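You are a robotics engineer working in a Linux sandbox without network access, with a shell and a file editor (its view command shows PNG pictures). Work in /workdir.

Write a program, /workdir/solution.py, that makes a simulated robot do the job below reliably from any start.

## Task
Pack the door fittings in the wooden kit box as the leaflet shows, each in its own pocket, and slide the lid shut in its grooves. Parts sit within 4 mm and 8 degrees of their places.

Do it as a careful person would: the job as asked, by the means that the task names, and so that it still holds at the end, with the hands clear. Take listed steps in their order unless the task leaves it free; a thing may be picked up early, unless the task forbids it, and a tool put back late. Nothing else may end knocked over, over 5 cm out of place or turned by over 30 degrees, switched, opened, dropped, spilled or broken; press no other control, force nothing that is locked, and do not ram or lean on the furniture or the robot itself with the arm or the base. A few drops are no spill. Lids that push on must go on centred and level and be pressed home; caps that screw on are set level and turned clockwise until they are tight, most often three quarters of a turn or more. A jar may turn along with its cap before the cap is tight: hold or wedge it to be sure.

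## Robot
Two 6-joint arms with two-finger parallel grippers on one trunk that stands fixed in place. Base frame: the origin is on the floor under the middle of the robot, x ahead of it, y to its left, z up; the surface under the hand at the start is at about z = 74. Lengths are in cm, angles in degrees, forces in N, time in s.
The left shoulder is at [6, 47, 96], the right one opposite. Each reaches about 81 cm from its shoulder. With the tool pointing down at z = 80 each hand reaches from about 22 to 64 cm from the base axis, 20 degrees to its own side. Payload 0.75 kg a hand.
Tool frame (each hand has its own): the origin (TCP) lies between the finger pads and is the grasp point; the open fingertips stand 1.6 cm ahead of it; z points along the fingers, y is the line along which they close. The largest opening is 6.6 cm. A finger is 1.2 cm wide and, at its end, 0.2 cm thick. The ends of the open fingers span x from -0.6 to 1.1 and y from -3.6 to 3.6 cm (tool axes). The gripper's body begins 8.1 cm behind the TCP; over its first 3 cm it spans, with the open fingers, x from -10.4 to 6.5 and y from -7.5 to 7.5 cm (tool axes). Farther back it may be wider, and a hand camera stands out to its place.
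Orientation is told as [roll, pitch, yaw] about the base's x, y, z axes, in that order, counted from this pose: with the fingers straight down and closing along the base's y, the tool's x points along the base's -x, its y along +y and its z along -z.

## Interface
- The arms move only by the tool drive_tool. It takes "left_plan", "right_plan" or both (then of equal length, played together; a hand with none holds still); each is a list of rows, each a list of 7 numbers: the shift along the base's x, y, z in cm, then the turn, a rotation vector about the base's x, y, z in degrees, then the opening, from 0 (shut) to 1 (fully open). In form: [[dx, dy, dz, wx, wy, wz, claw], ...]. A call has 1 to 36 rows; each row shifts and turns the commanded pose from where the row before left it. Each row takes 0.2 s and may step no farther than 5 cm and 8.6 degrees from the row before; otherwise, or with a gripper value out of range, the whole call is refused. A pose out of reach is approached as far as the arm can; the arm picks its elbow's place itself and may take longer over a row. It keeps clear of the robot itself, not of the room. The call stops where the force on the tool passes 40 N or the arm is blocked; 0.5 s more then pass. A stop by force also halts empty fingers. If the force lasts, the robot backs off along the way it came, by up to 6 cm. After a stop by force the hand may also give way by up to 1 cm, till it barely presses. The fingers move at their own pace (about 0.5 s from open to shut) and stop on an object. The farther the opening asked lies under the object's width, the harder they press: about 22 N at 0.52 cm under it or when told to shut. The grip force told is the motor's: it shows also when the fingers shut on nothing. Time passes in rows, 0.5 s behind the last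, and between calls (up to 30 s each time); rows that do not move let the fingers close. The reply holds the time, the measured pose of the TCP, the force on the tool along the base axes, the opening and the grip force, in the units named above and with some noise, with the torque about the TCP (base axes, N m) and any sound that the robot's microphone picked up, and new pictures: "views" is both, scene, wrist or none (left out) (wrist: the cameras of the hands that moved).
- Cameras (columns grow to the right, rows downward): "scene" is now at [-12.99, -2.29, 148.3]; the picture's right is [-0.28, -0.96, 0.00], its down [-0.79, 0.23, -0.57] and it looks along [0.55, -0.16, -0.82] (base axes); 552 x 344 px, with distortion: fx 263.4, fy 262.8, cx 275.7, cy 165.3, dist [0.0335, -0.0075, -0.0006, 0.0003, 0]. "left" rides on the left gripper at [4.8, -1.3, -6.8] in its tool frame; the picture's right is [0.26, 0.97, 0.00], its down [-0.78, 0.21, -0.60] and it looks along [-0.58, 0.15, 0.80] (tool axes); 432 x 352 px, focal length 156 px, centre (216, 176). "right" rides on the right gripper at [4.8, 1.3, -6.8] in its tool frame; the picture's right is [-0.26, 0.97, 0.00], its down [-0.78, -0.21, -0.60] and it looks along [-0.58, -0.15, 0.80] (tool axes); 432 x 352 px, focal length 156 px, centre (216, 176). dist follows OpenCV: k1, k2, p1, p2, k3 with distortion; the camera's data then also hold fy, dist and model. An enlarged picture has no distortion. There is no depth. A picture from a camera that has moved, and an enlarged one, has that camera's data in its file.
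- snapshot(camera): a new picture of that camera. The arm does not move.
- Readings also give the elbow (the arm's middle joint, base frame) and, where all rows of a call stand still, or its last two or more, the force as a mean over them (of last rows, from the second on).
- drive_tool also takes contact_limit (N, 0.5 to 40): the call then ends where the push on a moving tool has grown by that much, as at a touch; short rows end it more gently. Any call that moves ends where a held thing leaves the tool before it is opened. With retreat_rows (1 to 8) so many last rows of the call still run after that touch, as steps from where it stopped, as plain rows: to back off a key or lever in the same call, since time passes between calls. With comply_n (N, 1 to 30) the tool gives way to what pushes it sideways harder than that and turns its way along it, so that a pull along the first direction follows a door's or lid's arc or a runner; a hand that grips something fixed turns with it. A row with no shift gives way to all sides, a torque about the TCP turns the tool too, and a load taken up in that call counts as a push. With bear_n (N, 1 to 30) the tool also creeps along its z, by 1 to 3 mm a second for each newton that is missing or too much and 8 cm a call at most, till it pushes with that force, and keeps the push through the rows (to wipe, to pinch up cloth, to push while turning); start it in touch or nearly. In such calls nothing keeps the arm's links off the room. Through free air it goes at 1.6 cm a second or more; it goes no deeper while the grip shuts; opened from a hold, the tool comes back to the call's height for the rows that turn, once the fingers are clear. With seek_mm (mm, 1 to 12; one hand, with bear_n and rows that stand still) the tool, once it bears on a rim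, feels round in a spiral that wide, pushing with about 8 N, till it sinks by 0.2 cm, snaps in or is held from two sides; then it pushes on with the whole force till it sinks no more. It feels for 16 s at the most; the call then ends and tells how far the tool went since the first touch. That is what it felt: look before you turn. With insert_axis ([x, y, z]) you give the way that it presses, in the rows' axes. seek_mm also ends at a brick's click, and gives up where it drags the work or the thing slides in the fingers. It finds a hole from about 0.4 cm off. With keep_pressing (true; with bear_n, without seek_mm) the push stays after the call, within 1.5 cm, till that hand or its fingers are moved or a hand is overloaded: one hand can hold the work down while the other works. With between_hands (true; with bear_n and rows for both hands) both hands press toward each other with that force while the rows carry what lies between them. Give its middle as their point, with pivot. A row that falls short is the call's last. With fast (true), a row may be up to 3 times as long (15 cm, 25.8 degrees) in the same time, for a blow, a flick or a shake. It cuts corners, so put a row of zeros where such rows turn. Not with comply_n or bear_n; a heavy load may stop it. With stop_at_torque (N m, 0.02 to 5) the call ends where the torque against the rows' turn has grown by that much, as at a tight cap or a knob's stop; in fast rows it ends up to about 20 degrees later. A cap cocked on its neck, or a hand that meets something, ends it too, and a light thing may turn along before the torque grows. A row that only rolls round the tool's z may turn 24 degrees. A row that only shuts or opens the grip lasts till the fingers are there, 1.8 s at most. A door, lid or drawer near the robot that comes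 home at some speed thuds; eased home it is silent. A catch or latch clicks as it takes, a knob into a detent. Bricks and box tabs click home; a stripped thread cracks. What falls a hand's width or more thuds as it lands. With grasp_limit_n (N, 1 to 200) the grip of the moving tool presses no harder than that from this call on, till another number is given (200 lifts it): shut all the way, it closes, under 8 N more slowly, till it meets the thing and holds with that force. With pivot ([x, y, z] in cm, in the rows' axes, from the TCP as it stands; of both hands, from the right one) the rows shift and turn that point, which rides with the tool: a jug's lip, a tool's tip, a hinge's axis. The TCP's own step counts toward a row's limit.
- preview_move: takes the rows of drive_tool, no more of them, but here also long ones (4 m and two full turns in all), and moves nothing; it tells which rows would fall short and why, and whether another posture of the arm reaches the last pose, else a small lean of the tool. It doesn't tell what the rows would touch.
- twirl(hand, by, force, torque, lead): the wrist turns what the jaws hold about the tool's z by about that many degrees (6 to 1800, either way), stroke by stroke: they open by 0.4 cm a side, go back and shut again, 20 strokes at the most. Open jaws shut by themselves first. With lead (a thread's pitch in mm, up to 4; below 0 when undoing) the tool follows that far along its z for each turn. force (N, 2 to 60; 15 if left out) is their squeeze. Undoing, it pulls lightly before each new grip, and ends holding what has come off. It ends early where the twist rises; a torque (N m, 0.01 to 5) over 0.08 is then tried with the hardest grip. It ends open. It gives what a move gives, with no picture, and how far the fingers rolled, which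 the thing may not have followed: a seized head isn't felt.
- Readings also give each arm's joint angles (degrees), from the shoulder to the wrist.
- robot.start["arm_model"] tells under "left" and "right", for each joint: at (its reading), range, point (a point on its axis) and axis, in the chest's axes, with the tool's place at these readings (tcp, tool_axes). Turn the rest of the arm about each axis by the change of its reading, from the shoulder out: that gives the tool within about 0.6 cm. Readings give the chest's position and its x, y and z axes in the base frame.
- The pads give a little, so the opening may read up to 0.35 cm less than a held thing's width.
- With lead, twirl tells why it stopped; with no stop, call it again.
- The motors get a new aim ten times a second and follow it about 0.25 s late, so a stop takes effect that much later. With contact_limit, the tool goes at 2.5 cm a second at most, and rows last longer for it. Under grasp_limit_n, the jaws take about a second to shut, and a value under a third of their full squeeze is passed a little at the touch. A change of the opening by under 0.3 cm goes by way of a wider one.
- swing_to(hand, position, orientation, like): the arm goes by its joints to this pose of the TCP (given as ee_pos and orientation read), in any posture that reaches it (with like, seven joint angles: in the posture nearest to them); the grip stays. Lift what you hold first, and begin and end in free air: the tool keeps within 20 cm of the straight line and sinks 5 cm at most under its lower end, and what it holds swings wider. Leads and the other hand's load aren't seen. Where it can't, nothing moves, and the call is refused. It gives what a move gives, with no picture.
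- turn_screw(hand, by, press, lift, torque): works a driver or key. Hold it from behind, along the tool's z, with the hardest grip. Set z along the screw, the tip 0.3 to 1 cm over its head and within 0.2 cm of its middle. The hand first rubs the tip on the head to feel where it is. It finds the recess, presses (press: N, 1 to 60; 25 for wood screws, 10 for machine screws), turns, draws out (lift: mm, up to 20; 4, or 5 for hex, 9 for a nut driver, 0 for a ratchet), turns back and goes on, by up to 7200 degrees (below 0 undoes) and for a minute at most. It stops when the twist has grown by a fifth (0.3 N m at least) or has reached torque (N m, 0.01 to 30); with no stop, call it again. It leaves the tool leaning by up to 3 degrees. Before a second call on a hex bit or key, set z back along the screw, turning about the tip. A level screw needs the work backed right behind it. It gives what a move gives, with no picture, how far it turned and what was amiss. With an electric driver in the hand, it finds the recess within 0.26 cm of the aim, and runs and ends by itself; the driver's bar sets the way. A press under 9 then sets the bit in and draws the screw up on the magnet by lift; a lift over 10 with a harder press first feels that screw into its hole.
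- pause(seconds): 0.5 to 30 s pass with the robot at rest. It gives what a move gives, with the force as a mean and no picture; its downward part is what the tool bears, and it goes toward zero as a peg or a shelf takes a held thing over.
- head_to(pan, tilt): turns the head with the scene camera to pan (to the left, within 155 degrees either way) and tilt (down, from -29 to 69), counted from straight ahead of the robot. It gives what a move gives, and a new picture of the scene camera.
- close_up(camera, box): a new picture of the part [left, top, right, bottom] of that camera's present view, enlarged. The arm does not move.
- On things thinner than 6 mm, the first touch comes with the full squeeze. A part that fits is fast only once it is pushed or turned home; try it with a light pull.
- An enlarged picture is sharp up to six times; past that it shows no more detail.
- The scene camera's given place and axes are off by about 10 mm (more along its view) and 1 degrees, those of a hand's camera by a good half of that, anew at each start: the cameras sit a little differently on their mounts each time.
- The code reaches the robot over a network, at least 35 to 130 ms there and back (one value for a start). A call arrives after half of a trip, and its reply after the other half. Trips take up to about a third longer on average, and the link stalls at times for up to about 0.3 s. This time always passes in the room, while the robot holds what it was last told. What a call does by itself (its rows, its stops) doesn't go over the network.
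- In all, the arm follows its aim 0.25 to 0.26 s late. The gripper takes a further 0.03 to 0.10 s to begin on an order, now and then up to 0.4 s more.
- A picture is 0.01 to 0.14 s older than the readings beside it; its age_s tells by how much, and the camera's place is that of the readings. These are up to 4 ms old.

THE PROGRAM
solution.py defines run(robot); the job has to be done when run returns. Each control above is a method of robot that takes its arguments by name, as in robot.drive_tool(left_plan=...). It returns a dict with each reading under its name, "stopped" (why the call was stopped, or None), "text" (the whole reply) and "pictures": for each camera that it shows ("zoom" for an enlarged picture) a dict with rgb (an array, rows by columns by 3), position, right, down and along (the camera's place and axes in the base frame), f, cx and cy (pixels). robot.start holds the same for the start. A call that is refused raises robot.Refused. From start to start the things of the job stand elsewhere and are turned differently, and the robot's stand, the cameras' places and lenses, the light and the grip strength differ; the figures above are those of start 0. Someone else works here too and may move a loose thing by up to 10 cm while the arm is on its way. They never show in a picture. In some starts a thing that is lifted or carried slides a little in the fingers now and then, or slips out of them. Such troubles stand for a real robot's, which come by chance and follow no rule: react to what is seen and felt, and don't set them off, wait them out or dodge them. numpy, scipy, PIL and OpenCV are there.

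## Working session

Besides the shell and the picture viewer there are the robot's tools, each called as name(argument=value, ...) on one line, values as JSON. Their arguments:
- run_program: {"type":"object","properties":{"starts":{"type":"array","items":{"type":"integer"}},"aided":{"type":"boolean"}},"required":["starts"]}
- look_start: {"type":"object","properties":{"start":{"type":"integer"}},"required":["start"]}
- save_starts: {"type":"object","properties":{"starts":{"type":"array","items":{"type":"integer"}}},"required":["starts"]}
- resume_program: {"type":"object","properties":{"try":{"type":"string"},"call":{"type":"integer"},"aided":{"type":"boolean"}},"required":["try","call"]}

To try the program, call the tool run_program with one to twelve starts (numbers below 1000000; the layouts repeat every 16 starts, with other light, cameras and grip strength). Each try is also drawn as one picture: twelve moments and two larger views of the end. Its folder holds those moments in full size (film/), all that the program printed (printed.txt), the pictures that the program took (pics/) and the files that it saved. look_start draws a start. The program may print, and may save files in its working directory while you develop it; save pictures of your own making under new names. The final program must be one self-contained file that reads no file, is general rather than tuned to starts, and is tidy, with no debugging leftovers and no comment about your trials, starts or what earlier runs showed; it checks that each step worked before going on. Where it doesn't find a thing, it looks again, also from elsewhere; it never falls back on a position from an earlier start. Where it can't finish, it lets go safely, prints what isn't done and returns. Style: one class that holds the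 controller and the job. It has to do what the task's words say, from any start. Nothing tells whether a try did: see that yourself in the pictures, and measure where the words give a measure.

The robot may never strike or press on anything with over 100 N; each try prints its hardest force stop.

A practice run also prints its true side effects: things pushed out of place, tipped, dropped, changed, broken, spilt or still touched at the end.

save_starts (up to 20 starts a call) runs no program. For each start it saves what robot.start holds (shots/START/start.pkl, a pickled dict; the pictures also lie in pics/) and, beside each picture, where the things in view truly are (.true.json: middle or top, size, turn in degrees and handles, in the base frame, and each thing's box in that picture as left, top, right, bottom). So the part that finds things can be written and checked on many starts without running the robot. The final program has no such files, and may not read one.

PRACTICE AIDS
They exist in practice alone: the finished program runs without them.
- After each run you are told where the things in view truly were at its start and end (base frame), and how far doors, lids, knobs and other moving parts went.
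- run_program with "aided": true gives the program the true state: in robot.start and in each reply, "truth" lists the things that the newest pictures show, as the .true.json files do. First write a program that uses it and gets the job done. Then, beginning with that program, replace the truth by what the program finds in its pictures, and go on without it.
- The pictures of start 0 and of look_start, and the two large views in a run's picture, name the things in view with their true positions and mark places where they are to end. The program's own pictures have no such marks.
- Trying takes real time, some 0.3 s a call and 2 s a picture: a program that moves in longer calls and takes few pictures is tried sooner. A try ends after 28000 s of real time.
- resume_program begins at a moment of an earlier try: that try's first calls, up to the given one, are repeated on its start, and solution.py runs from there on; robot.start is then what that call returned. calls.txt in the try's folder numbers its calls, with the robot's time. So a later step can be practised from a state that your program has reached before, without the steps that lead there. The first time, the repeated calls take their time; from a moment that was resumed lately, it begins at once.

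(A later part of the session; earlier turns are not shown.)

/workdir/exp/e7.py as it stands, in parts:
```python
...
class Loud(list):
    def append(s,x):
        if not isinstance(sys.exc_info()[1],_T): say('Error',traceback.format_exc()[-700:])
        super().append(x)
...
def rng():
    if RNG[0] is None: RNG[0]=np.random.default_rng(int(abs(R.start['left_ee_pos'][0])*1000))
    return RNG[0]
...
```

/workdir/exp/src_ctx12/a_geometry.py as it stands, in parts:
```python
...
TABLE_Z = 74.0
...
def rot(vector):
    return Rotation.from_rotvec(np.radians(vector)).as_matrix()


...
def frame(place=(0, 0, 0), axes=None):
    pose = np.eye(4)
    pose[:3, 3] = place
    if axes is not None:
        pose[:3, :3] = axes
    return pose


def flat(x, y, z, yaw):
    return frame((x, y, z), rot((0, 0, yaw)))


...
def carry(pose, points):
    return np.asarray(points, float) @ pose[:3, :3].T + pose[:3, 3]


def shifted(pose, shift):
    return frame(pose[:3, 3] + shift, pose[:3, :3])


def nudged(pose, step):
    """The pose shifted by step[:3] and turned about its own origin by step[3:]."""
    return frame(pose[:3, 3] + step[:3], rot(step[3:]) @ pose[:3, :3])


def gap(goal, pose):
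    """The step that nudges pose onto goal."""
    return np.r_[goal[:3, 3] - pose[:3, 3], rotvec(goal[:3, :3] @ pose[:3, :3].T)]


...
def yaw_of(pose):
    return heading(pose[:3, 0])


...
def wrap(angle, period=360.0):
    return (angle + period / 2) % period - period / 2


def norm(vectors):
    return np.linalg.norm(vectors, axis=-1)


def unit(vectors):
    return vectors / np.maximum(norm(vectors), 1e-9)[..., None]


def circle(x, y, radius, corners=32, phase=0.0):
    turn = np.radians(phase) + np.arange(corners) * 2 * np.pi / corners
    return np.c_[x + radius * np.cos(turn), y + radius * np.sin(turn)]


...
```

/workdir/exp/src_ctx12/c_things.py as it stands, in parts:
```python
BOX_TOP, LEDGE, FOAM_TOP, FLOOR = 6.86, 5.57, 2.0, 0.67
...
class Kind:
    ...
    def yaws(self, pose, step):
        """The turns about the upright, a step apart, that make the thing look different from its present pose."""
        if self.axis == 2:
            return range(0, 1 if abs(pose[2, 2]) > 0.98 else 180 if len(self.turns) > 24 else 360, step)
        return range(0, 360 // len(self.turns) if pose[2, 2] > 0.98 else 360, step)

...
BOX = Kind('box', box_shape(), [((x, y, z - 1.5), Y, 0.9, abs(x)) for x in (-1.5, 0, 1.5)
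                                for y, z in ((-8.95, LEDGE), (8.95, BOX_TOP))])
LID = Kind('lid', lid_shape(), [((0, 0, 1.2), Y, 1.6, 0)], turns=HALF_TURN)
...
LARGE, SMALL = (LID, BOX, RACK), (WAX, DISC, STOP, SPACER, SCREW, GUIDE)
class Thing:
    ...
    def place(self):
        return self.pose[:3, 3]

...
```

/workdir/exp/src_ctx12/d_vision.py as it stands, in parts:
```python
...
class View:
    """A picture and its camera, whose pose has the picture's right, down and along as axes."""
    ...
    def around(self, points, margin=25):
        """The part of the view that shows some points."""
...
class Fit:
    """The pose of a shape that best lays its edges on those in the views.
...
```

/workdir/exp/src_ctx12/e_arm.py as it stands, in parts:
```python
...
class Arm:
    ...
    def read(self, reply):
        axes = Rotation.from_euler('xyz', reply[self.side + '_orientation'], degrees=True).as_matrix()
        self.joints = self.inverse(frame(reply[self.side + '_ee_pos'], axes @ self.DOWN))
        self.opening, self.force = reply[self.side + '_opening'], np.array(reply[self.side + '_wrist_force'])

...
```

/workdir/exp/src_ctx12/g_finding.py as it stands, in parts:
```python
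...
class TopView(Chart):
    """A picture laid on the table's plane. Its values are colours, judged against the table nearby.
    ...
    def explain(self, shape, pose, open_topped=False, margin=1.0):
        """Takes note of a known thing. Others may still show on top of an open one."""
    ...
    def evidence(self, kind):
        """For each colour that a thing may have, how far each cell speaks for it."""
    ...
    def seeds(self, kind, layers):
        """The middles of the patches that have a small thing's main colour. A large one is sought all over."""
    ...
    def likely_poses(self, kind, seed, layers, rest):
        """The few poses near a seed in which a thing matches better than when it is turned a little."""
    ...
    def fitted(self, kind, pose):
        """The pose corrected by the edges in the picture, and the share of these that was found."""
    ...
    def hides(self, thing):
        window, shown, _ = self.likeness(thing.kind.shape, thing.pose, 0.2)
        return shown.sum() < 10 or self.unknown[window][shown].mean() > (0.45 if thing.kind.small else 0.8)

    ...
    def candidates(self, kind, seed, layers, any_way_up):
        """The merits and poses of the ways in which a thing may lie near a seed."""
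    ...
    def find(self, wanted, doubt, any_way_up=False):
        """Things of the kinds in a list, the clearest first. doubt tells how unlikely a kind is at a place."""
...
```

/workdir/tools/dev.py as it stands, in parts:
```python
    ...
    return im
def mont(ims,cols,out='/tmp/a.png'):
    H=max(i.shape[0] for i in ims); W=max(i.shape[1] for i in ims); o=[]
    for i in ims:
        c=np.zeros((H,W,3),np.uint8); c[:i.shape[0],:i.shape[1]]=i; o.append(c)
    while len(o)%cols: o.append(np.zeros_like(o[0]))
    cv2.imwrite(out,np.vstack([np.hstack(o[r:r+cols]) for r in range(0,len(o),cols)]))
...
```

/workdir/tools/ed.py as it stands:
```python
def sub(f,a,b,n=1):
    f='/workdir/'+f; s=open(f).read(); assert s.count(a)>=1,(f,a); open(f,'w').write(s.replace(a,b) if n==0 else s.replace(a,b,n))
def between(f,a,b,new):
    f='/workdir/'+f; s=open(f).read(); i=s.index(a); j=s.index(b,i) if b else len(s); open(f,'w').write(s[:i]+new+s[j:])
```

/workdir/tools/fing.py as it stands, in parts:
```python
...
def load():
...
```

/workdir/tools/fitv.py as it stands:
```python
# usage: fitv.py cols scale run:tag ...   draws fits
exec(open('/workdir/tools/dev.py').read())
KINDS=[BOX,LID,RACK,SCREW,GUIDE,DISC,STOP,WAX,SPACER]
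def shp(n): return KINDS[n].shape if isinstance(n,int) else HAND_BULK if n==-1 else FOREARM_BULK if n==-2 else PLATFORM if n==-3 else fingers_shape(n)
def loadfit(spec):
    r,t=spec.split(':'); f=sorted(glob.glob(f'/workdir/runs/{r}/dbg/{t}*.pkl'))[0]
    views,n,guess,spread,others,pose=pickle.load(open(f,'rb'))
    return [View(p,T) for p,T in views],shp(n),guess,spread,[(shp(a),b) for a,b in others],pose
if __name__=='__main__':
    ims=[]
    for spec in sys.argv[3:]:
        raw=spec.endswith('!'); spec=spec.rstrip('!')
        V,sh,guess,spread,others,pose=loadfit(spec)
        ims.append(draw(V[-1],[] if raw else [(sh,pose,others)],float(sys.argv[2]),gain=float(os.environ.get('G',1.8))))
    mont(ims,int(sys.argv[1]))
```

```bash
cd /workdir; head -20 runs/037_start124/out.txt | cut -c1-200; ls runs/037_start124/dbg | head -30; cat tools/lp.py; cat src/g_finding.py
```

```text
[16 96]   search box lacking 1
[16 96]   search lid lacking 0
[16 96] TROUBLE the box is not to be seen in ['persist', 'calibrate', 'box', 'only']
[34 200]   search box lacking 1
[34 200]   search lid lacking 0
[34 200] stock lid:0.7 spacer:1.7[39.61  8.44 75.9 ] spacer:1.4 disc:2.1[ 47.39 -42.1   74.9 ] spacer:1.5[33.71 15.72 75.9 ] screw:1.8[36.89 22.97 74.59] spacer:2.0[45.4  22.17 75.9 ] pot:1.8[ 39.62 -
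[34 200]   recover 
[49 283]   search box lacking 1
[49 283]   search lid lacking 0
[49 283] TROUBLE the box is not to be seen in ['persist', 'calibrate', 'box', 'only']
[67 380]   search box lacking 1
[67 380]   search lid lacking 0
[67 380] stock lid:0.7 spacer:1.7[39.61  8.45 75.9 ] spacer:1.4 spacer:1.5[33.71 15.72 75.9 ] disc:2.1[ 47.38 -42.1   74.9 ] screw:1.8[36.89 22.97 74.59] spacer:2.0[45.4  22.17 75.9 ] pot:1.8[ 39.62 -
[67 380]   recover 
[82 458]   search box lacking 1
[82 458]   search lid lacking 0
[82 458] TROUBLE the box is not to be seen in ['persist', 'calibrate', 'box', 'only']
[100 559]   search box lacking 1
[100 559]   search lid lacking 0
[100 559] stock lid:0.7 spacer:1.7[39.61  8.44 75.9 ] spacer:1.4 spacer:1.5[33.71 15.72 75.9 ] disc:2.1[ 47.39 -42.1   74.9 ] spacer:2.0[45.39 22.17 75.9 ] screw:1.8[36.89 22.97 74.59] pot:1.8[ 39.62 
log.pkl
over106.pkl
over106.png
over123.pkl
over123.png
over139.pkl
over139.png
over156.pkl
over156.png
over172.pkl
over172.png
over189.pkl
over189.png
over205.pkl
over205.png
over222.pkl
over222.png
over238.pkl
over238.png
over24.pkl
over24.png
over40.pkl
over40.png
over57.pkl
over57.png
over7.pkl
over7.png
over73.pkl
over73.png
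over90.pkl
# lp.py run:over ... : lid finding offline
import sys; A=sys.argv[1:]; sys.argv=sys.argv[:1]
exec(open('/workdir/tools/ck.py').read())
import time
np.set_printoptions(precision=1,suppress=True)
ims=[]
for a in A:
    r,o=a.split(':'); f=f'/workdir/runs/{r}/dbg/over{o}.png'
    p,pose=pickle.load(open(f[:-4]+'.pkl','rb')); p['rgb']=cv2.imread(f)[:,:,::-1]; v=View(p,pose)
    L=pickle.load(open(f'/workdir/runs/{r}/dbg/log.pkl','rb'))
    T=[t for n,_,_,rr in L if n<=int(o) for t in rr.get('truth') or [] if 'lid' in t['name']][-1]
    top=TopView(v,(8,-125),(90,58),.25); layers=top.evidence(LID)
    print(a,'TRUE',T['centre'],T['yaw'],T['tilt'])
    for seed in top.seeds(LID,layers):
        for score,pose in top.likely_poses(LID,np.array(seed),layers,LID.rests[0]):
            q,share=top.fitted(LID,pose); o_=f'  score {score:.2f} {pose[:3,3]} {yaw_of(pose):.0f} share {share:.2f}'
            if score>.45:
                t=time.time(); q,sh=top.propped(pose); o_+=f' -> {sh:.2f} {carry(q,(0,0,1.2))} yaw {yaw_of(q):.0f} tilt {angle_between(q[:3,2],UP):.0f} score {top.match(LID,q,layers,.3)[0]:.2f} {time.time()-t:.1f}s'
            print(o_)


# ---------------------------------------------------------------- finding things from above

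GREY, DARK, WHITE, WOOD, YELLOW, RED, BLUE = range(7)
MAIN_COLOURS = {BOX: WOOD, LID: WOOD, RACK: WOOD, WAX: YELLOW, DISC: WHITE,
                STOP: DARK, SPACER: DARK, SCREW: DARK, GUIDE: GREY}


def colour_of(red, green, blue):
    """Sorts shares of the table's red, green and blue into a few colours."""
    light, tint = (red + green + blue) / 3, np.log((red + 0.04) / (np.maximum(blue, 0) + 0.04))
    return np.select([(red > 1.7 * green + 0.03) & (tint > 0.5), tint > 0.8, tint > 0.27, light < 0.48,
                      tint < -0.2, light > 1.25], [RED, YELLOW, WOOD, DARK, BLUE, WHITE], GREY)


def blurred(values, weights, size):
    """The mean round each cell of those values whose weight is true."""
    step = max(1, int(size / 2))
    small = [cv2.GaussianBlur(cv2.resize(np.float32(part), None, fx=1 / step, fy=1 / step,
                                         interpolation=cv2.INTER_AREA), (0, 0), size / step)
             for part in (values * weights[..., None], weights)]
    overall = values[weights].mean(0) if weights.any() else values.mean((0, 1))
    mean = (small[0] + 1e-7 * overall) / (small[1][..., None] + 1e-7)
    return cv2.resize(np.float32(mean), weights.shape[::-1], interpolation=cv2.INTER_LINEAR)


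def grown(mask, cells):
    cells = int(round(cells))
    disk = cv2.getStructuringElement(cv2.MORPH_ELLIPSE, (2 * abs(cells) + 1,) * 2)
    return (cv2.dilate if cells > 0 else cv2.erode)(mask.astype(np.uint8), disk) > 0


def patches(mask, least):
    """The connected parts of a mask that have at least a number of cells."""
    labels = ndimage.label(mask)[0]
    return mask & (np.bincount(labels.ravel()) >= least)[labels]


def hull_of(mask):
    hull = cv2.convexHull(np.argwhere(mask)[:, ::-1].astype(np.int32))
    return cv2.fillConvexPoly(np.zeros(mask.shape, np.uint8), hull, 1) > 0


class TopView(Chart):
    """A picture laid on the table's plane. Its values are colours, judged against the table nearby.

    Unknown cells tell nothing about further things: they lie off the table or show a known thing.
    """
    DOUBT = 0.35

    def __init__(self, view, low, high, cell, table=None):
        super().__init__(low, high, cell, 0)
        self.view, self.origin, self.scene = view, view.pose[:3, 3], []
        self.points = np.dstack([self.spots(), np.full(self.values.shape, TABLE_Z)])
        pixels = view.project(self.points)
        self.shown = view.inside(pixels, 1)
        self.rgb = view.sample(pixels, cv2.GaussianBlur(view.rgb, (0, 0), 0.5)) + 1
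        self.table = None if table is None else table.at(self.points) > 0
        self.find_table()
        self.cards = self.find_cards()
        self.covered = np.zeros_like(self.table)
        self.unknown = ~grown(self.table & self.shown, -0.2 / cell) | self.cards

    def find_table(self):
        """Spreads out from the commonest grey, following the light, to find the bare table."""
        x, y, _ = np.moveaxis(self.points, -1, 0)
        middle, given = (np.abs(x - 48) < 18) & (np.abs(y + 7) < 36) & self.shown, self.table is not None
        shade = np.median(self.rgb[middle & (np.ptp(self.rgb, axis=2) < 0.3 * self.rgb.mean(2))], axis=0)
        for _ in range(8):
            red, green, blue = np.moveaxis(self.rgb / shade, -1, 0)
            self.values, self.light = colour_of(red, green, blue), np.log((red + green + blue) / 3)
            plain = (np.abs(np.log(red / blue)) < 0.11) & (np.abs(self.light) < 0.17) & self.shown
            yellow = (self.values == YELLOW) & (self.light > -0.25)
            self.line = grown(yellow & grown(yellow.sum(0, keepdims=True) * self.cell > 9, 2), 0.5 / self.cell)
            core = grown(plain | self.line, -1)
            labels = ndimage.label(core)[0]
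            areas = np.r_[0, np.bincount(labels[middle], minlength=2)[1:]] * self.cell ** 2
            self.bare = grown(labels == areas.argmax(), 1)
            if not given:
                self.table = self.squared(self.bare | grown(np.isin(labels, np.flatnonzero(areas > 20)), 1))
            self.plain = grown(patches(core & self.table, 8 / self.cell ** 2), 1)
            shade = blurred(self.rgb, self.plain & ~self.line, 3.5 / self.cell)

    def squared(self, mask):
        """All behind the straight part of a mask's front edge, and right of a left edge that is square to it."""
        spots, columns, votes = self.spots(), np.flatnonzero(mask.any(0))[::4], []
        front = spots[mask.argmax(0)[columns], columns]
        for yaw in np.arange(-10, 10.1, 0.2):
            depths = front @ rot((0, 0, yaw))[:2, 0]
            support = np.exp(-((depths[:, None] - depths) / 0.3) ** 2).sum(1)
            votes.append((support.max(), yaw, depths[support.argmax()]))
        _, yaw, edge = max(votes)
        spots = spots @ rot((0, 0, yaw))[:2, :2]
        return (spots[..., 0] >= edge - self.cell) & (spots[..., 1] <= spots[mask][:, 1].max())

    def find_cards(self):
        """Where leaflets show: they are large and white."""
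        white = grown((self.values == WHITE) & self.table, 0.3 / self.cell)
        labels, count = ndimage.label(patches(white, 55 / self.cell ** 2))
        return np.any([labels < 0] + [hull_of(labels == label + 1) for label in range(count)], axis=0)

    def likeness(self, shape, pose, margin):
        """The window of cells round a thing, where it would show in them, and in which colours."""
        corners = carry(pose, shape.corners) - self.origin
        shadow = self.origin + corners * (TABLE_Z - self.origin[2]) / np.minimum(corners[:, 2:], -1)
        rows, columns = self.cells(np.array([shadow.min(0) - margin, shadow.max(0) + margin]))
        window = np.s_[rows[0]:rows[1] + 1, columns[0]:columns[1] + 1]
        rays = unit(self.points[window] - self.origin)
        depth, look = cast([(shape, pose)], self.origin, rays.reshape(-1, 3))
        light, warmth = np.nan_to_num(look).T.reshape(2, *rays.shape[:2])
        colours = colour_of(light + warmth / 2, light, light - warmth / 2)
        return window, np.isfinite(depth).reshape(light.shape), colours

    def explain(self, shape, pose, open_topped=False, margin=1.0):
        """Takes note of a known thing. Others may still show on top of an open one."""
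        window, shown, colours = self.likeness(shape, pose, margin)
        explained = grown(shown, 0.35 / self.cell)
        self.covered[window] |= explained
        if open_topped:
            alike = [grown(shown & (colours == colour), 0.35 / self.cell) & (self.values[window] == colour)
                     for colour in np.unique(colours[shown])]
            explained &= np.any(alike + [~grown(shown, -0.2 / self.cell)], axis=0)
        self.unknown[window] |= explained
        self.scene.append((shape, pose))

    def evidence(self, kind):
        """For each colour that a thing may have, how far each cell speaks for it."""
        def signs(sure, akin):
            return np.float32(np.select([self.unknown, sure, akin], [self.DOUBT, 1.0, 0.1], -0.6))

        seen = self.values
        pale = np.isin(seen, (GREY, WHITE, BLUE))
        if kind.shape.shiny:
            odd = signs(pale & (np.abs(self.light) > 0.1) & ~self.line, pale | self.line)
            return {GREY: odd, WHITE: odd}
        warm, dark = np.isin(seen, (WOOD, YELLOW, RED)), seen == DARK
        size = (1.4 if kind is SCREW else 3.0) / self.cell
        broad = grown(grown(grown((self.light < -0.5) & ~warm & ~self.covered & self.table, 1), -size), size + 1)
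        return {GREY: signs(pale & ~self.bare, pale), WHITE: signs(seen == WHITE, pale & (self.light > 0.1)),
                DARK: signs(dark & ~broad, (self.light < np.where(seen == WOOD, -0.8, -0.4)) & ~broad),
                WOOD: signs(seen == WOOD, warm | dark),
                YELLOW: signs(seen == RED if kind is STOP else warm & ~self.bare, warm | dark)}

    def match(self, kind, pose, layers, reach):
        """Slides a thing's likeness about a pose. Returns how well it matches at best, and where."""
        window, shown, colours = self.likeness(kind.shape, pose, 0.8)
        if shown.sum() < 10:
            return -1.0, pose
        pad = int(reach / self.cell)
        cells = np.ix_(*(np.clip(np.arange(part.start - pad, part.stop + pad), 0, size - 1)
                         for part, size in zip(window, self.values.shape)))

        def slid(layer, mask):
            return cv2.matchTemplate(np.float32(layer), np.float32(mask), cv2.TM_CCORR)

        ring = grown(shown, 0.7 / self.cell) & ~grown(shown, 0.3 / self.cell)
        scores = -0.7 * slid(layers[MAIN_COLOURS[kind]][cells] == 1, ring / max(ring.sum(), 1))
        for colour in layers.keys() & set(colours[shown]):
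            scores += slid(layers[colour][cells], (shown & (colours == colour)) / shown.sum())
        best = np.unravel_index(scores.argmax(), scores.shape)
        return scores[best], shifted(pose, (*(self.cell * (np.array(best) - pad)), 0))

    def seeds(self, kind, layers):
        """The middles of the patches that have a small thing's main colour. A large one is sought all over."""
        if not kind.small:
            return [(x, y, TABLE_Z) for x, y in ((50, -25), (50, 20), (35, -72))[:3 if kind is LID else 2]]
        size = 0.4 * kind.radius / self.cell
        soft = cv2.GaussianBlur(np.float32(layers[MAIN_COLOURS[kind]] == 1), (0, 0), size)
        peaks = (soft == ndimage.maximum_filter(soft, int(3 * size))) & (soft > (0.09 if kind is SCREW else 0.25))
        labels, count = ndimage.label(peaks)
        seeds = [self.points[part][0, 0] for part in ndimage.find_objects(labels, count)]
        return [seed for seed in seeds if seed[1] > self.low[1] + 10]

    def likely_poses(self, kind, seed, layers, rest):
        """The few poses near a seed in which a thing matches better than when it is turned a little."""
        place = self.origin + (seed - self.origin) * (1 - rest[2, 3] / (self.origin[2] - TABLE_Z))
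        reach = 0.7 * kind.radius + 0.5 if kind.small else 25
        trials = [self.match(kind, flat(*place[:2], TABLE_Z, yaw) @ rest, layers, reach)
                  for yaw in kind.yaws(rest, 15)]
        scores = np.array([score for score, _ in trials])
        peaks = np.flatnonzero((scores == ndimage.maximum_filter(scores, 3, mode='wrap'))
                               & (scores > max(scores.max() - 0.2, 0.25)))
        return [max((self.match(kind, nudged(trials[peak][1], (0, 0, 0, 0, 0, turn)), layers, 0.2 * kind.radius)
                     for turn in (0, -7, -3.5, 3.5, 7)), key=lambda trial: trial[0])
                for peak in peaks[np.argsort(-scores[peaks])][:4]]

    def supported(self, kind, pose):
        """A pose found on the table, slid along the line of sight till it lies in view on the known things."""
        bases = [(base.shape, place) for shape, place in self.scene for base in LARGE
                 if kind.small and shape is base.shape]
        ray = (self.origin - pose[:3, 3]) / (self.origin[2] - pose[2, 3])
        for rise in (0, 0.6, 2.0):
            points = carry(shifted(pose, rise * ray), np.vstack([k * kind.shape.corners[::3] for k in (0.3, 0.7)]))
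            tops = np.max([0 * points[:, 0]] + [piece.tops(place, points[:, :2]) for shape, place in bases
                                                for piece in shape.pieces], 0)
            hidden = cast(bases, self.origin, unit(points - self.origin))[0] < norm(points - self.origin)
            if np.percentile(tops, 75) < TABLE_Z + rise + 0.2 and hidden.mean() < 0.75:
                return shifted(pose, ray * (1.5 if kind is SCREW and rise == 2.0 else rise))
        return None

    def fitted(self, kind, pose):
        """The pose corrected by the edges in the picture, and the share of these that was found."""
        turn = 0.01 if len(kind.yaws(pose, 15)) == 1 else 5
        sizes = (0.25, 0.25, 0.01, 0.01, 0.01, turn) if kind.small else (0.6, 0.6, 0.01, 0.01, 0.01, 2)
        near = [(shape, place) for shape, place in self.scene if norm(place[:3, 3] - pose[:3, 3]) < 26]
        fit = Fit([self.view.around(carry(pose, kind.shape.corners))], kind.shape, pose,
                  spread_about(frame(pose[:3, 3]), pose, sizes), near)
        return fit.pose, fit.share

    def propped(self, pose):
        """The lid as it may lie on top of other things and yet show near a pose on the table, with its edges' share."""
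        view, best = self.view.around(carry(pose, LID.shape.corners), 60), None
        ray = (self.origin - pose[:3, 3]) / (self.origin[2] - pose[2, 3])
        turns = [rot((*way, 0)) for tilt in (9, 22) for way in circle(0, 0, tilt, 8)]
        guesses = [shifted(pose, ray * rise) for rise in (3, BOX_TOP)]
        for axes in pose[:3, :3] @ np.array(turns):
            guesses.append(frame(pose[:3, 3] - ray * (LID.shape.corners @ axes[2]).min(), axes))
        for again in (False, True, True):
            for guess in [best.pose] if again else guesses:
                spread = np.diag((1.2, 1.2, 0, 5, 5, 4))
                spread[:3, 2] = ray
                fit = Fit([view], LID.shape, guess, spread * (0.5 if again else 1), self.scene)
                if best is None or fit.share * fit.found > best.share * best.found:
                    best = fit
        return best.pose, best.share

    def hides(self, thing):
        window, shown, _ = self.likeness(thing.kind.shape, thing.pose, 0.2)
        return shown.sum() < 10 or self.unknown[window][shown].mean() > (0.45 if thing.kind.small else 0.8)

    def confirms(self, thing):
        """Whether a thing still lies where it was."""
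        score, pose = self.match(thing.kind, thing.pose, self.evidence(thing.kind), 0.7)
        pose, share = self.fitted(thing.kind, pose)
        step = gap(pose, thing.pose)
        return score + 0.6 * share > 0.75 and share > 0.4 and norm(step[:2]) < 0.8 and abs(step[5]) < 8

    def candidates(self, kind, seed, layers, any_way_up):
        """The merits and poses of the ways in which a thing may lie near a seed."""
        poses = [(score - 0.05 * (rest is not kind.rests[0]), self.supported(kind, pose))
                 for rest in kind.rests[:None if any_way_up else 1]
                 for score, pose in self.likely_poses(kind, np.array(seed), layers, rest)]
        fits = [(score, *self.fitted(kind, pose)) for score, pose in poses if pose is not None]
        if kind is LID and fits and fits[0][0] > 0.42 and fits[0][2] < 0.7:
            pose, share = self.propped(fits[0][1])
            fits += [(self.match(kind, pose, layers, 0.3)[0] - 0.25, pose, share)] * int(share > 0.55)
        return [(score + share, pose) for score, pose, share in fits if share > 0.4]

    def find(self, wanted, doubt, any_way_up=False):
        """Things of the kinds in a list, the clearest first. doubt tells how unlikely a kind is at a place."""
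        wanted, found, trials = list(wanted), [], {}
        while wanted:
            offers = []
            for kind in dict.fromkeys(wanted):
                layers = self.evidence(kind)
                for seed in map(tuple, self.seeds(kind, layers)):
                    if (kind, seed) not in trials:
                        trials[kind, seed] = self.candidates(kind, seed, layers, any_way_up)
                    offers += [(merit - doubt(kind, pose[:3, 3]), kind, pose) for merit, pose in trials[kind, seed]]
            merit, kind, pose = max(offers, key=lambda offer: offer[0], default=(0, None, None))
            if merit < 1.2:
                break
            wanted.remove(kind)
            found.append(Thing(kind, pose))
            self.explain(kind.shape, pose, kind is RACK)
            trials = {(other, seed): trial for (other, seed), trial in trials.items()
                      if norm(seed - pose[:3, 3]) > 1.5 * (kind.radius + other.radius)}
        return found

    def heights(self):
        """A guess at the heights of what has not been explained: low things, and leaflets at the back."""
        odd = self.table & ~grown(self.covered, 0.6 / self.cell)
        low = grown(grown(odd & ((self.values != GREY) & ~self.line | ~self.shown), -1), 1)
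        labels = ndimage.label(grown(grown(low & self.shown | self.cards, 2.5 / self.cell), -2.5 / self.cell))[0]
        tall = np.any([self.cards] + [hull_of(labels == label) for label in set(labels[-1]) - {0}], axis=0)
        tall &= self.points[..., 0] > 62
        return np.select([tall & odd | tall & (self.points[..., 0] > 76), low], [25, 4], 0) + TABLE_Z
```

```bash
cd /workdir; cat > tools/bp.py <<'E'
# bp.py run:over ... : box finding offline, colour map to /tmp/a.png
import sys; A=sys.argv[1:]; sys.argv=sys.argv[:1]
exec(open('/workdir/tools/ck.py').read())
np.set_printoptions(precision=1,suppress=True)
PAL=np.array([(128,128,128),(20,20,20),(255,255,255),(60,120,190),(0,230,255),(0,0,220),(220,80,0)],np.uint8)
ims=[]
for a in A:
    r,o=a.split(':'); f=f'/workdir/runs/{r}/dbg/over{o}.png'
    p,pose=pickle.load(open(f[:-4]+'.pkl','rb')); p['rgb']=cv2.imread(f)[:,:,::-1]; v=View(p,pose)
    top=TopView(v,(8,-125),(90,58),.25)
    for kind in LARGE:
        layers=top.evidence(kind)
        for seed in top.seeds(kind,layers):
            for score,pose in top.likely_poses(kind,np.array(seed),layers,kind.rests[0]):
                q,share=top.fitted(kind,pose); print(a,kind.name,f'score {score:.2f} {pose[:3,3]} {yaw_of(pose):.0f} share {share:.2f} {q[:3,3]} {yaw_of(q):.0f}')
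        print('found',[(t.place,yaw_of(t.pose)) for t in top.find([kind],lambda *a:0)])
    c=PAL[top.values]; c[top.cards]=(c[top.cards]*.5+np.array((127,0,127))).astype(np.uint8); c[~top.table]//=2
    ims.append(np.hstack([np.uint8(np.clip(top.rgb,0,255))[::-1,::-1,::-1],c[::-1,::-1]]))
cv2.imwrite('/tmp/a.png',np.vstack(ims))
E
python3 tools/bp.py 037_start124:7
```

```text
037_start124:7 lid score 0.88 [ 35.2 -10.5  74. ] 86 share 0.53 [ 35.6 -10.3  74. ] 89
037_start124:7 lid score 0.65 [35.2 -8.2 74. ] 90 share 0.53 [ 35.6 -10.3  74. ] 89
037_start124:7 lid score 0.49 [29.5 -5.5 74. ] 0 share 0.23 [29.5 -5.2 74. ] -1
037_start124:7 lid score 0.35 [37.  44.8 74. ] 63 share 0.02 [37.6 44.8 74. ] 63
037_start124:7 lid score 0.35 [39.  44.2 74. ] 135 share 0.02 [39.  44.2 74. ] 136
037_start124:7 lid score 0.35 [  6.8 -65.5  74. ] 90 share 0.08 [  6.  -66.1  74. ] 92
found [(array([ 36.2, -10.8,  72.5]), np.float64(88.79354842313403))]
037_start124:7 box score 0.82 [ 57.2 -11.5  74. ] -83 share 0.34 [ 57.2 -11.2  74. ] -83
037_start124:7 box score 0.62 [ 57.5 -11.8  74. ] 97 share 0.31 [ 56.4 -12.   74. ] 97
037_start124:7 box score 0.35 [23.  39.2 74. ] 8 share 0.01 [22.7 37.9 74. ] 8
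037_start124:7 box score 0.35 [29.2 39.8 74. ] -162 share 0.03 [29.8 39.9 74. ] -162
037_start124:7 box score 0.35 [29.2 41.8 74. ] -18 share 0.01 [28.8 41.6 74. ] -19
037_start124:7 box score 0.35 [31.8 43.5 74. ] 150 share 0.01 [31.6 43.4 74. ] 150
found []
037_start124:7 screw rest score 0.54 [ 73.2 -19.2  74. ] -83 share 0.18 [ 73.3 -19.2  74. ] -83
037_start124:7 screw rest score 0.54 [ 73.2 -19.5  74. ] 93 share 0.15 [ 73.2 -19.2  74. ] 97
037_start124:7 screw rest score 0.48 [73.5  0.  74. ] 7 share 0.23 [73.4  0.  74. ] 6
037_start124:7 screw rest score 0.48 [73.5  0.  74. ] -173 share 0.23 [73.4  0.  74. ] -174
037_start124:7 screw rest score 0.82 [56.5 17.8 74. ] -75 share 0.51 [56.5 18.  74. ] -73
037_start124:7 screw rest score 0.83 [56.  17.8 74. ] 108 share 0.39 [56.5 18.1 74. ] 107
found [(array([56.5, 18. , 74. ]), np.float64(-72.81510337529872))]
```

View /tmp/a.png

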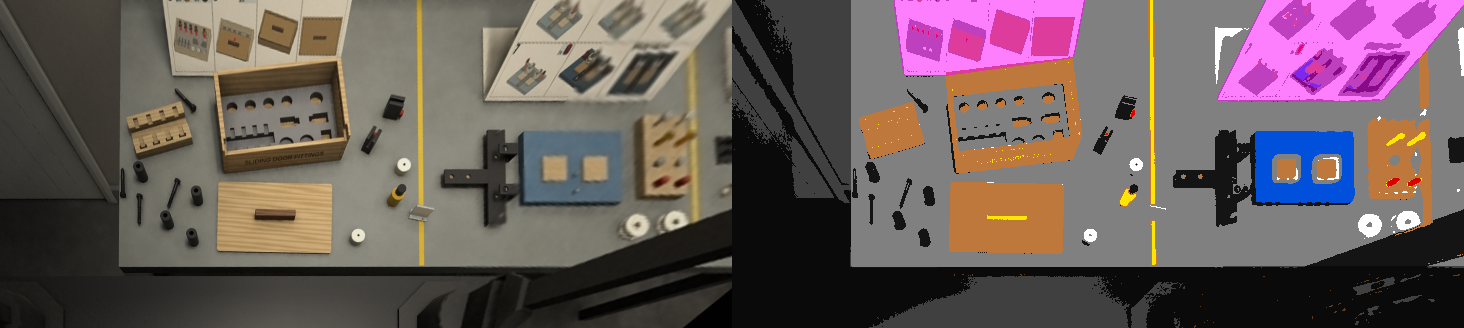

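```bash
cd /workdir; python3 - <<'E'
exec(open('/workdir/tools/ed.py').read())
f='src/g_finding.py'
sub(f,'''    def supported(self, kind, pose):''','''    def ray(self, pose):
        """The way from a pose towards the camera that rises by a centimetre."""
        return (self.origin - pose[:3, 3]) / (self.origin[2] - pose[2, 3])

    def supported(self, kind, pose):''')
sub(f,'''        ray = (self.origin - pose[:3, 3]) / (self.origin[2] - pose[2, 3])
        for rise in (0, 0.6, 2.0):''','''        ray = self.ray(pose)
        for rise in (0, 0.6, 2.0):''')
between(f,'    def fitted(self','    def hides(self','''    def fitted(self, kind, pose):
        """The pose corrected by the edges in the picture, and the share of these that was found.

        The box is sought before the camera's errors are known, so it may seem nearer, farther or tilted.
        """
        turn = 0.01 if len(kind.yaws(pose, 15)) == 1 else 5
        spread = np.diag((0.25, 0.25, 0.01, 0.01, 0.01, turn) if kind.small else (0.6, 0.6, 0.01, 0.01, 0.01, 2))
        near = [(shape, place) for shape, place in self.scene if norm(place[:3, 3] - pose[:3, 3]) < 26]
        view = self.view.around(carry(pose, kind.shape.corners))
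        fit = Fit([view], kind.shape, pose, spread, near)
        if kind is BOX and fit.share < 0.7:
            spread = np.diag((0.6, 0.6, 0, 1.5, 1.5, 2))
            spread[:3, 2] = 1.5 * self.ray(pose)
            fit = Fit([view], kind.shape, pose, spread, near)
            fit.pose = flat(*(fit.pose[:3, 3] + (TABLE_Z - fit.pose[2, 3]) * self.ray(fit.pose)), yaw_of(fit.pose))
        return fit.pose, fit.share

    def propped(self, pose):
        """The lid as it may lie on top of other things and yet show near a pose on the table, with its edges' share."""
        view, ray, best = self.view.around(carry(pose, LID.shape.corners), 60), self.ray(pose), None
        turns = [rot((*way, 0)) for tilt in (9, 22) for way in circle(0, 0, tilt, 8)]
        guesses = [shifted(pose, ray * rise) for rise in (0, 3, BOX_TOP)]
        for axes in pose[:3, :3] @ np.array(turns):
            guesses.append(frame(pose[:3, 3] - ray * (LID.shape.corners @ axes[2]).min(), axes))
        for again in (False, True, True):
            for guess in [best.pose] if again else guesses:
                spread = np.diag((1.2, 1.2, 0, 5, 5, 4))
                spread[:3, 2] = ray
                fit = Fit([view], LID.shape, guess, spread * (0.5 if again else 1), self.scene)
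                if best is None or fit.share * fit.found > best.share * best.found:
                    best = fit
        return best.pose, best.share

''')
E
python3 tools/bp.py 037_start124:7 | grep -v "rest"
cat > tools/bq.py <<'E'
# bq.py scale part: box+lid finding on first overviews with the camera put off by scale x the told errors
import sys; A=sys.argv[1:]; sys.argv=sys.argv[:1]
exec(open('/workdir/tools/ck.py').read())
import glob,time
np.set_printoptions(precision=1,suppress=True)
sc=float(A[0]); part=int(A[1]); rng=np.random.default_rng(part+int(10*sc))
for r in sorted(glob.glob('/workdir/runs/03[1247]_start*'))[part::2]:
    o=min(int(f.split('over')[-1][:-4]) for f in glob.glob(r+'/dbg/over*.png')); f=f'{r}/dbg/over{o}.png'
    p,pose=pickle.load(open(f[:-4]+'.pkl','rb')); p['rgb']=cv2.imread(f)[:,:,::-1]
    L=pickle.load(open(f'{r}/dbg/log.pkl','rb'))
    e=rng.normal(size=6)*(.6,.6,1.2,.6,.6,.6)*sc; v=View(p,pose@frame(e[:3],rot(e[3:])))
    top=TopView(v,(8,-125),(90,58),.25); s=r.split('/')[-1]+' '+str(e)
    for kind in (LID,BOX):
        T=[t for n,_,_,rr in L if n<=o for t in rr.get('truth') or [] if kind.name in t['name']][-1]
        layers=top.evidence(kind); c=[x for seed in top.seeds(kind,layers) for x in top.candidates(kind,seed,layers,False)]
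        if not c: s+=f' {kind.name} NONE'; continue
        m,q=max(c,key=lambda x:x[0]); top.explain(kind.shape,q)
        s+=f" | {kind.name} {m:.2f}{' LOW' if m<1.3 else ''} {q[:3,3]-[*T['centre'][:2],74]} {wrap(yaw_of(q)-T['yaw'],180 if kind is LID else 360):.0f}"
    print(s,flush=True)
E
(OMP_NUM_THREADS=1 OPENBLAS_NUM_THREADS=1 timeout 500 python3 tools/bq.py 1.5 0 > /tmp/q0.txt & OMP_NUM_THREADS=1 OPENBLAS_NUM_THREADS=1 timeout 500 python3 tools/bq.py 1.5 1 > /tmp/q1.txt; wait); cat /tmp/q0.txt /tmp/q1.txt | cut -c5-
```

```text
037_start124:7 lid score 0.88 [ 35.2 -10.5  74. ] 86 share 0.53 [ 35.6 -10.3  74. ] 89
037_start124:7 lid score 0.65 [35.2 -8.2 74. ] 90 share 0.53 [ 35.6 -10.3  74. ] 89
037_start124:7 lid score 0.49 [29.5 -5.5 74. ] 0 share 0.23 [29.5 -5.2 74. ] -1
037_start124:7 lid score 0.35 [37.  44.8 74. ] 63 share 0.02 [37.6 44.8 74. ] 63
037_start124:7 lid score 0.35 [39.  44.2 74. ] 135 share 0.02 [39.  44.2 74. ] 136
037_start124:7 lid score 0.35 [  6.8 -65.5  74. ] 90 share 0.08 [  6.  -66.1  74. ] 92
found [(array([ 36.2, -10.8,  72.5]), np.float64(88.77946335069994))]
037_start124:7 box score 0.82 [ 57.2 -11.5  74. ] -83 share 0.94 [ 57.2 -11.6  74. ] -83
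037_start124:7 box score 0.62 [ 57.5 -11.8  74. ] 97 share 0.44 [ 56.8 -11.6  74. ] 97
037_start124:7 box score 0.35 [51.  44.5 74. ] -37 share 0.01 [50.7 44.9 74. ] -35
037_start124:7 box score 0.35 [23.2 40.  74. ] -8 share 0.02 [22.2 39.2 74. ] -7
037_start124:7 box score 0.35 [23.  37.8 74. ] 18 share 0.01 [23.  37.9 74. ] 18
037_start124:7 box score 0.35 [36.  43.5 74. ] 30 share 0.01 [36.1 43.5 74. ] 31
found [(array([ 57.2, -11.6,  74. ]), np.float64(-83.15641955089447))]
found [(array([56.5, 18. , 74. ]), np.float64(-72.81510337529872))]
start33 [-1.3 -0.8  0.7 -0.5  0.5  0.7] | lid 1.71 [ 2.1  0.8 -1.7] -0 | box 1.74 [0.3 0.7 0. ] -0
start40 [-1.3  0.9 -1.1  1.9  0.7 -0.5] | lid 1.72 [-2.8 -1.8  3.4] -0 | box 1.51 [ 0.8 -2.7  0. ] -1
start45 [0.2 0.2 0.6 1.3 0.5 1.5] | lid 1.70 [ 1.4 -0.   0. ] -2 | box 1.77 [ 2.  -0.3  0. ] -2
start50 [ 0.6 -0.2 -2.7 -1.4  0.2  0.6] | lid 1.80 [-0.5  0.4  0. ] -2 | box 1.76 [ 0.  -0.2  0. ] -1
start48 [ 1.3 -0.6  0.1 -0.7 -0.4 -2.1] | lid 1.72 [-1.9 -0.6 -0.7] 2 | box 1.77 [-2.8  0.3  0. ] 2
start51 [ 0.7 -0.7 -0.1  0.4  0.3 -1.2] | lid 1.94 [ 0.7 -1.1 -0. ] 1 | box 1.73 [ 0.7 -0.9  0. ] 2
start53 [ 1.4  0.7  0.9 -0.6 -1.4 -1.5] | lid 1.72 [-0.4  0.4 -1.9] 2 | box 1.66 [-2.4  1.6  0. ] 2
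start58 [-0.2  0.1 -1.3  1.6  0.3  0.9] | lid 1.94 [ 1.8 -0.1  0. ] -1 | box 1.84 [ 2.2 -0.3  0. ] -1
start55 [ 0.8 -1.   1.8  0.4 -1.1  0.7] | lid 1.79 [2.3 0.  0. ] -0 | box 1.75 [ 2.8 -0.2  0. ] -1
start61 [ 1.   0.9  1.9 -1.3 -0.2 -0.5] | lid 1.72 [-3.1 -1.5 -2.8] 2 | box 1.57 [-6.  -1.3  0. ] 1
start65 [ 0.   0.1  2.   0.7 -0.7  0.8] | lid 1.78 [ 1.1  1.  -0. ] -0 | box 1.73 [1.2 1.2 0. ] -1
start73 [ 1.5  0.3 -2.7 -0.6 -0.2 -1.5] | lid 1.82 [-4.1 -0.6 -0. ] 2 | box 1.74 [-4.2  0.1  0. ] 2
start113 [-0.1 -1.1  1.4  0.6 -0.1 -1.1] | lid 1.72 [ 3.8 -2.6 -1.1] -0 | box 1.62 [ 2.9 -2.7 -0. ] 1
start121 [ 0.3 -0.6 -1.2  1.  -0.7 -1.2] | lid 1.72 [ 2.1 -0.7  1.1] 0 | box 1.64 [ 3.8 -0.3  0. ] 0
start123 [ 0.7  1.6  2.9  0.7  1.9 -0.3] | lid 1.72 [ 1.5 -4.4 -3.6] -2 | box 1.56 [-1.7 -5.4  0. ] -2
start125 [ 2.   1.9 -0.6  0.4 -1.2 -0.9] | lid 1.72 [-0.4  0.2 -1.2] 2 | box 1.54 [-1.4  0.9 -0. ] 2
start39 [-0.5  0.6  1.9  0.9  1.6 -0.3] | lid 1.72 [ 0.9 -3.4 -0. ] 0 | box 1.78 [ 0.7 -3.9  0. ] -1
start44 [ 0.5 -0.3 -2.6 -0.6  0.1 -0.8] | lid 1.72 [-2.6 -0.1  2.5] 0 | box 1.63 [-0.3 -0.2  0. ] 1
start47 [-0.2  1.   1.   0.5  0.3 -0.2] | lid 1.72 [-0.8 -1.3 -1.5] -1 | box 1.79 [-2.2 -1.6  0. ] -1
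start54 [-1.7  0.9 -2.7  0.2 -0.1  0.1] | lid 1.72 [-1.6  1.1  1.2] 0 | box 1.55 [-0.6  1.2  0. ] 1
start49 [ 0.2 -0.3  1.6 -1.2  0.7 -1.5] | lid 1.72 [0.1 0.9 1.6] 1 | box 1.79 [1.8 1.3 0. ] 1
start52 [ 1.1 -0.5  0.7  1.4 -1.9 -0.3] | lid 1.72 [1.9 1.3 1.7] 2 | box 1.53 [4.3 1.9 0. ] 2
start57 [0.5 0.8 2.4 0.5 0.5 0.1] | lid 1.72 [-1.  -2.8 -3.2] -1 | box 1.58 [-4.2 -3.3  0. ] -1
start59 [0.2 0.1 1.8 0.1 0.6 1.5] | lid 1.72 [ 1.8 -1.6 -1. ] -2 | box 1.69 [ 0.9 -2.4  0. ] -2
start60 [ 1.1 -0.3 -0.2  0.7 -0.6 -1.6] | lid 1.72 [ 0.5 -0.8  1. ] 1 | box 1.69 [ 2.  -0.6  0. ] 1
start62 [-0.9  0.5 -0.4 -0.3  0.7 -0.9] | lid 1.76 [-0.4 -0.4  0. ] 2 | box 1.50 [ 0.1 -0.5  0. ] 2
start70 [ 2.   0.  -0.6  1.8 -1.  -0.4] | lid 1.97 [ 0.1 -1.8  0. ] 1 | box 1.62 [ 0.3 -1.4  0. ] 1
start74 [-0.1 -0.9 -0.6  0.5  0.2 -0. ] | lid 1.72 [ 1.4  1.  -1.3] -1 | box 1.61 [ 0.2  0.6 -0. ] -2
start120 [ 0.9  1.7  2.8 -1.9  1.2  0.7] | lid 1.72 [-5.3 -1.3 -3.9] -2 | box 1.44 [-9.6 -1.8  0. ] -2
start122 [ 0.4 -0.9 -0.8 -0.2 -1.3  1.1] | lid 1.72 [-1.7  1.4  2.5] -0 | box 1.56 [0.9 1.9 0. ] -0
start124 [ 0.8 -0.  -1.7  1.2  0.6  1. ] | lid 1.83 [ 0.1 -1.6  0. ] -1 | box 1.81 [ 0.5 -2.3  0. ] -1
start97 [-0.4  2.2 -0.2  1.8 -1.8  0.3] | lid 1.79 [-0.1  4.9  0. ] -0 | box 1.82 [0.2 5.2 0. ] 1
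```

```bash
cd /workdir; grep "    fit" runs/037_start120/out.txt | head -8; grep -h "    fit" runs/03[1247]*/out.txt | grep -E "^\[(8|9|10) " | grep -E "_00[1-2]_" | awk '{print $4,$5,$6,$7,$8,$9,$10,$11,$12,$13}' | sort -k2 -n | head -12; cat tools/fitv.py | head -30
```

```text
[8 28]     fit 008_016_box 0.91 817 [ 3.21 -1.44 -0.31 -0.64 -1.82 -0.02]
[8 28]     fit 008_017_lid 0.99 290 [ 2.83 -1.13 -0.27  0.39 -0.35  0.28]
[9 31]     fit 009_018_box 0.84 704 [ 0.29  0.03  0.17 -0.06 -0.77  0.09]
[9 31]     fit 009_019_lid 0.99 305 [ 0.08  0.04  0.19 -0.12 -0.23 -0.03]
[10 35]     fit 010_020_box 0.96 487 [ 0.07  0.18 -0.14  0.35 -0.29  0.21]
[10 35]     fit 010_021_lid 0.99 386 [ 0.01  0.16 -0.04  0.28  0.16  0.07]
[11 39]     fit 011_022_box 0.98 359 [-0.05  0.08 -0.01  0.11 -0.06 -0.04]
[11 39]     fit 011_023_lid 1.00 392 [ 0.02  0.04 -0.01  0.32 -0.02  0.04]
# usage: fitv.py cols scale run:tag ...   draws fits
exec(open('/workdir/tools/dev.py').read())
KINDS=[BOX,LID,RACK,SCREW,GUIDE,DISC,STOP,WAX,SPACER]
def shp(n): return KINDS[n].shape if isinstance(n,int) else HAND_BULK if n==-1 else FOREARM_BULK if n==-2 else PLATFORM if n==-3 else fingers_shape(n)
def loadfit(spec):
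    r,t=spec.split(':'); f=sorted(glob.glob(f'/workdir/runs/{r}/dbg/{t}*.pkl'))[0]
    views,n,guess,spread,others,pose=pickle.load(open(f,'rb'))
    return [View(p,T) for p,T in views],shp(n),guess,spread,[(shp(a),b) for a,b in others],pose
if __name__=='__main__':
    ims=[]
    for spec in sys.argv[3:]:
        raw=spec.endswith('!'); spec=spec.rstrip('!')
        V,sh,guess,spread,others,pose=loadfit(spec)
        ims.append(draw(V[-1],[] if raw else [(sh,pose,others)],float(sys.argv[2]),gain=float(os.environ.get('G',1.8))))
    mont(ims,int(sys.argv[1]))
```

```bash
cd /workdir; cat > tools/cap.py <<'E'
# capture range of the first wrist fits
import sys; A=sys.argv[1:]; sys.argv=sys.argv[:1]; __name__='x'
exec(open('/workdir/tools/fitv.py').read())
np.set_printoptions(precision=1,suppress=True)
part=int(A[0]); rng=np.random.default_rng(part); res={}; real=[]
for r in sorted(glob.glob('/workdir/runs/03[1247]_start*'))[part::2]:
    for name in ('box','lid'):
        fs=sorted(glob.glob(r+f'/dbg/0*_{name}.pkl'))
        if not fs: continue
        V,sh,guess,spread,others,pose=loadfit(r.split('/')[-1]+':'+fs[0].split('/')[-1][:-4])
        real.append(norm(gap(pose,guess)[:3]))
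        for d in (3,4.5,6):
            e=np.r_[d*unit(rng.normal(size=2)),rng.normal()*.7,rng.normal(size=3)*1.2]; g=nudged(pose,e)
            for k in (1,2):
                f=Fit(V,sh,g,spread*k,others); ok=f.share>.6 and f.found>100
                res.setdefault((name,d,k),[]).append(0 if not ok else 1 if norm(gap(f.pose,pose)[:3])<.7 else -1)
print('real',np.sort(real)[::-1][:8])
for k,v in res.items(): print(k,'ok',v.count(1),'none',v.count(0),'WRONG',v.count(-1))
E
export OMP_NUM_THREADS=1 OPENBLAS_NUM_THREADS=1; (python3 tools/cap.py 0 > /tmp/q0.txt & python3 tools/cap.py 1 > /tmp/q1.txt; wait); paste /tmp/q0.txt /tmp/q1.txt
```

```text
real [6.3 4.3 4.3 4.1 4.1 3.7 3.5 3.4]	real [5.4 4.7 3.9 3.7 3.6 3.5 3.5 3.3]
('box', 3, 1) ok 16 none 0 WRONG 0	('box', 3, 1) ok 15 none 0 WRONG 0
('box', 3, 2) ok 16 none 0 WRONG 0	('box', 3, 2) ok 15 none 0 WRONG 0
('box', 4.5, 1) ok 16 none 0 WRONG 0	('box', 4.5, 1) ok 15 none 0 WRONG 0
('box', 4.5, 2) ok 16 none 0 WRONG 0	('box', 4.5, 2) ok 15 none 0 WRONG 0
('box', 6, 1) ok 16 none 0 WRONG 0	('box', 6, 1) ok 15 none 0 WRONG 0
('box', 6, 2) ok 16 none 0 WRONG 0	('box', 6, 2) ok 15 none 0 WRONG 0
('lid', 3, 1) ok 16 none 0 WRONG 0	('lid', 3, 1) ok 15 none 0 WRONG 0
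('lid', 3, 2) ok 16 none 0 WRONG 0	('lid', 3, 2) ok 15 none 0 WRONG 0
('lid', 4.5, 1) ok 16 none 0 WRONG 0	('lid', 4.5, 1) ok 15 none 0 WRONG 0
('lid', 4.5, 2) ok 16 none 0 WRONG 0	('lid', 4.5, 2) ok 15 none 0 WRONG 0
('lid', 6, 1) ok 12 none 4 WRONG 0	('lid', 6, 1) ok 13 none 2 WRONG 0
('lid', 6, 2) ok 14 none 2 WRONG 0	('lid', 6, 2) ok 14 none 1 WRONG 0
```

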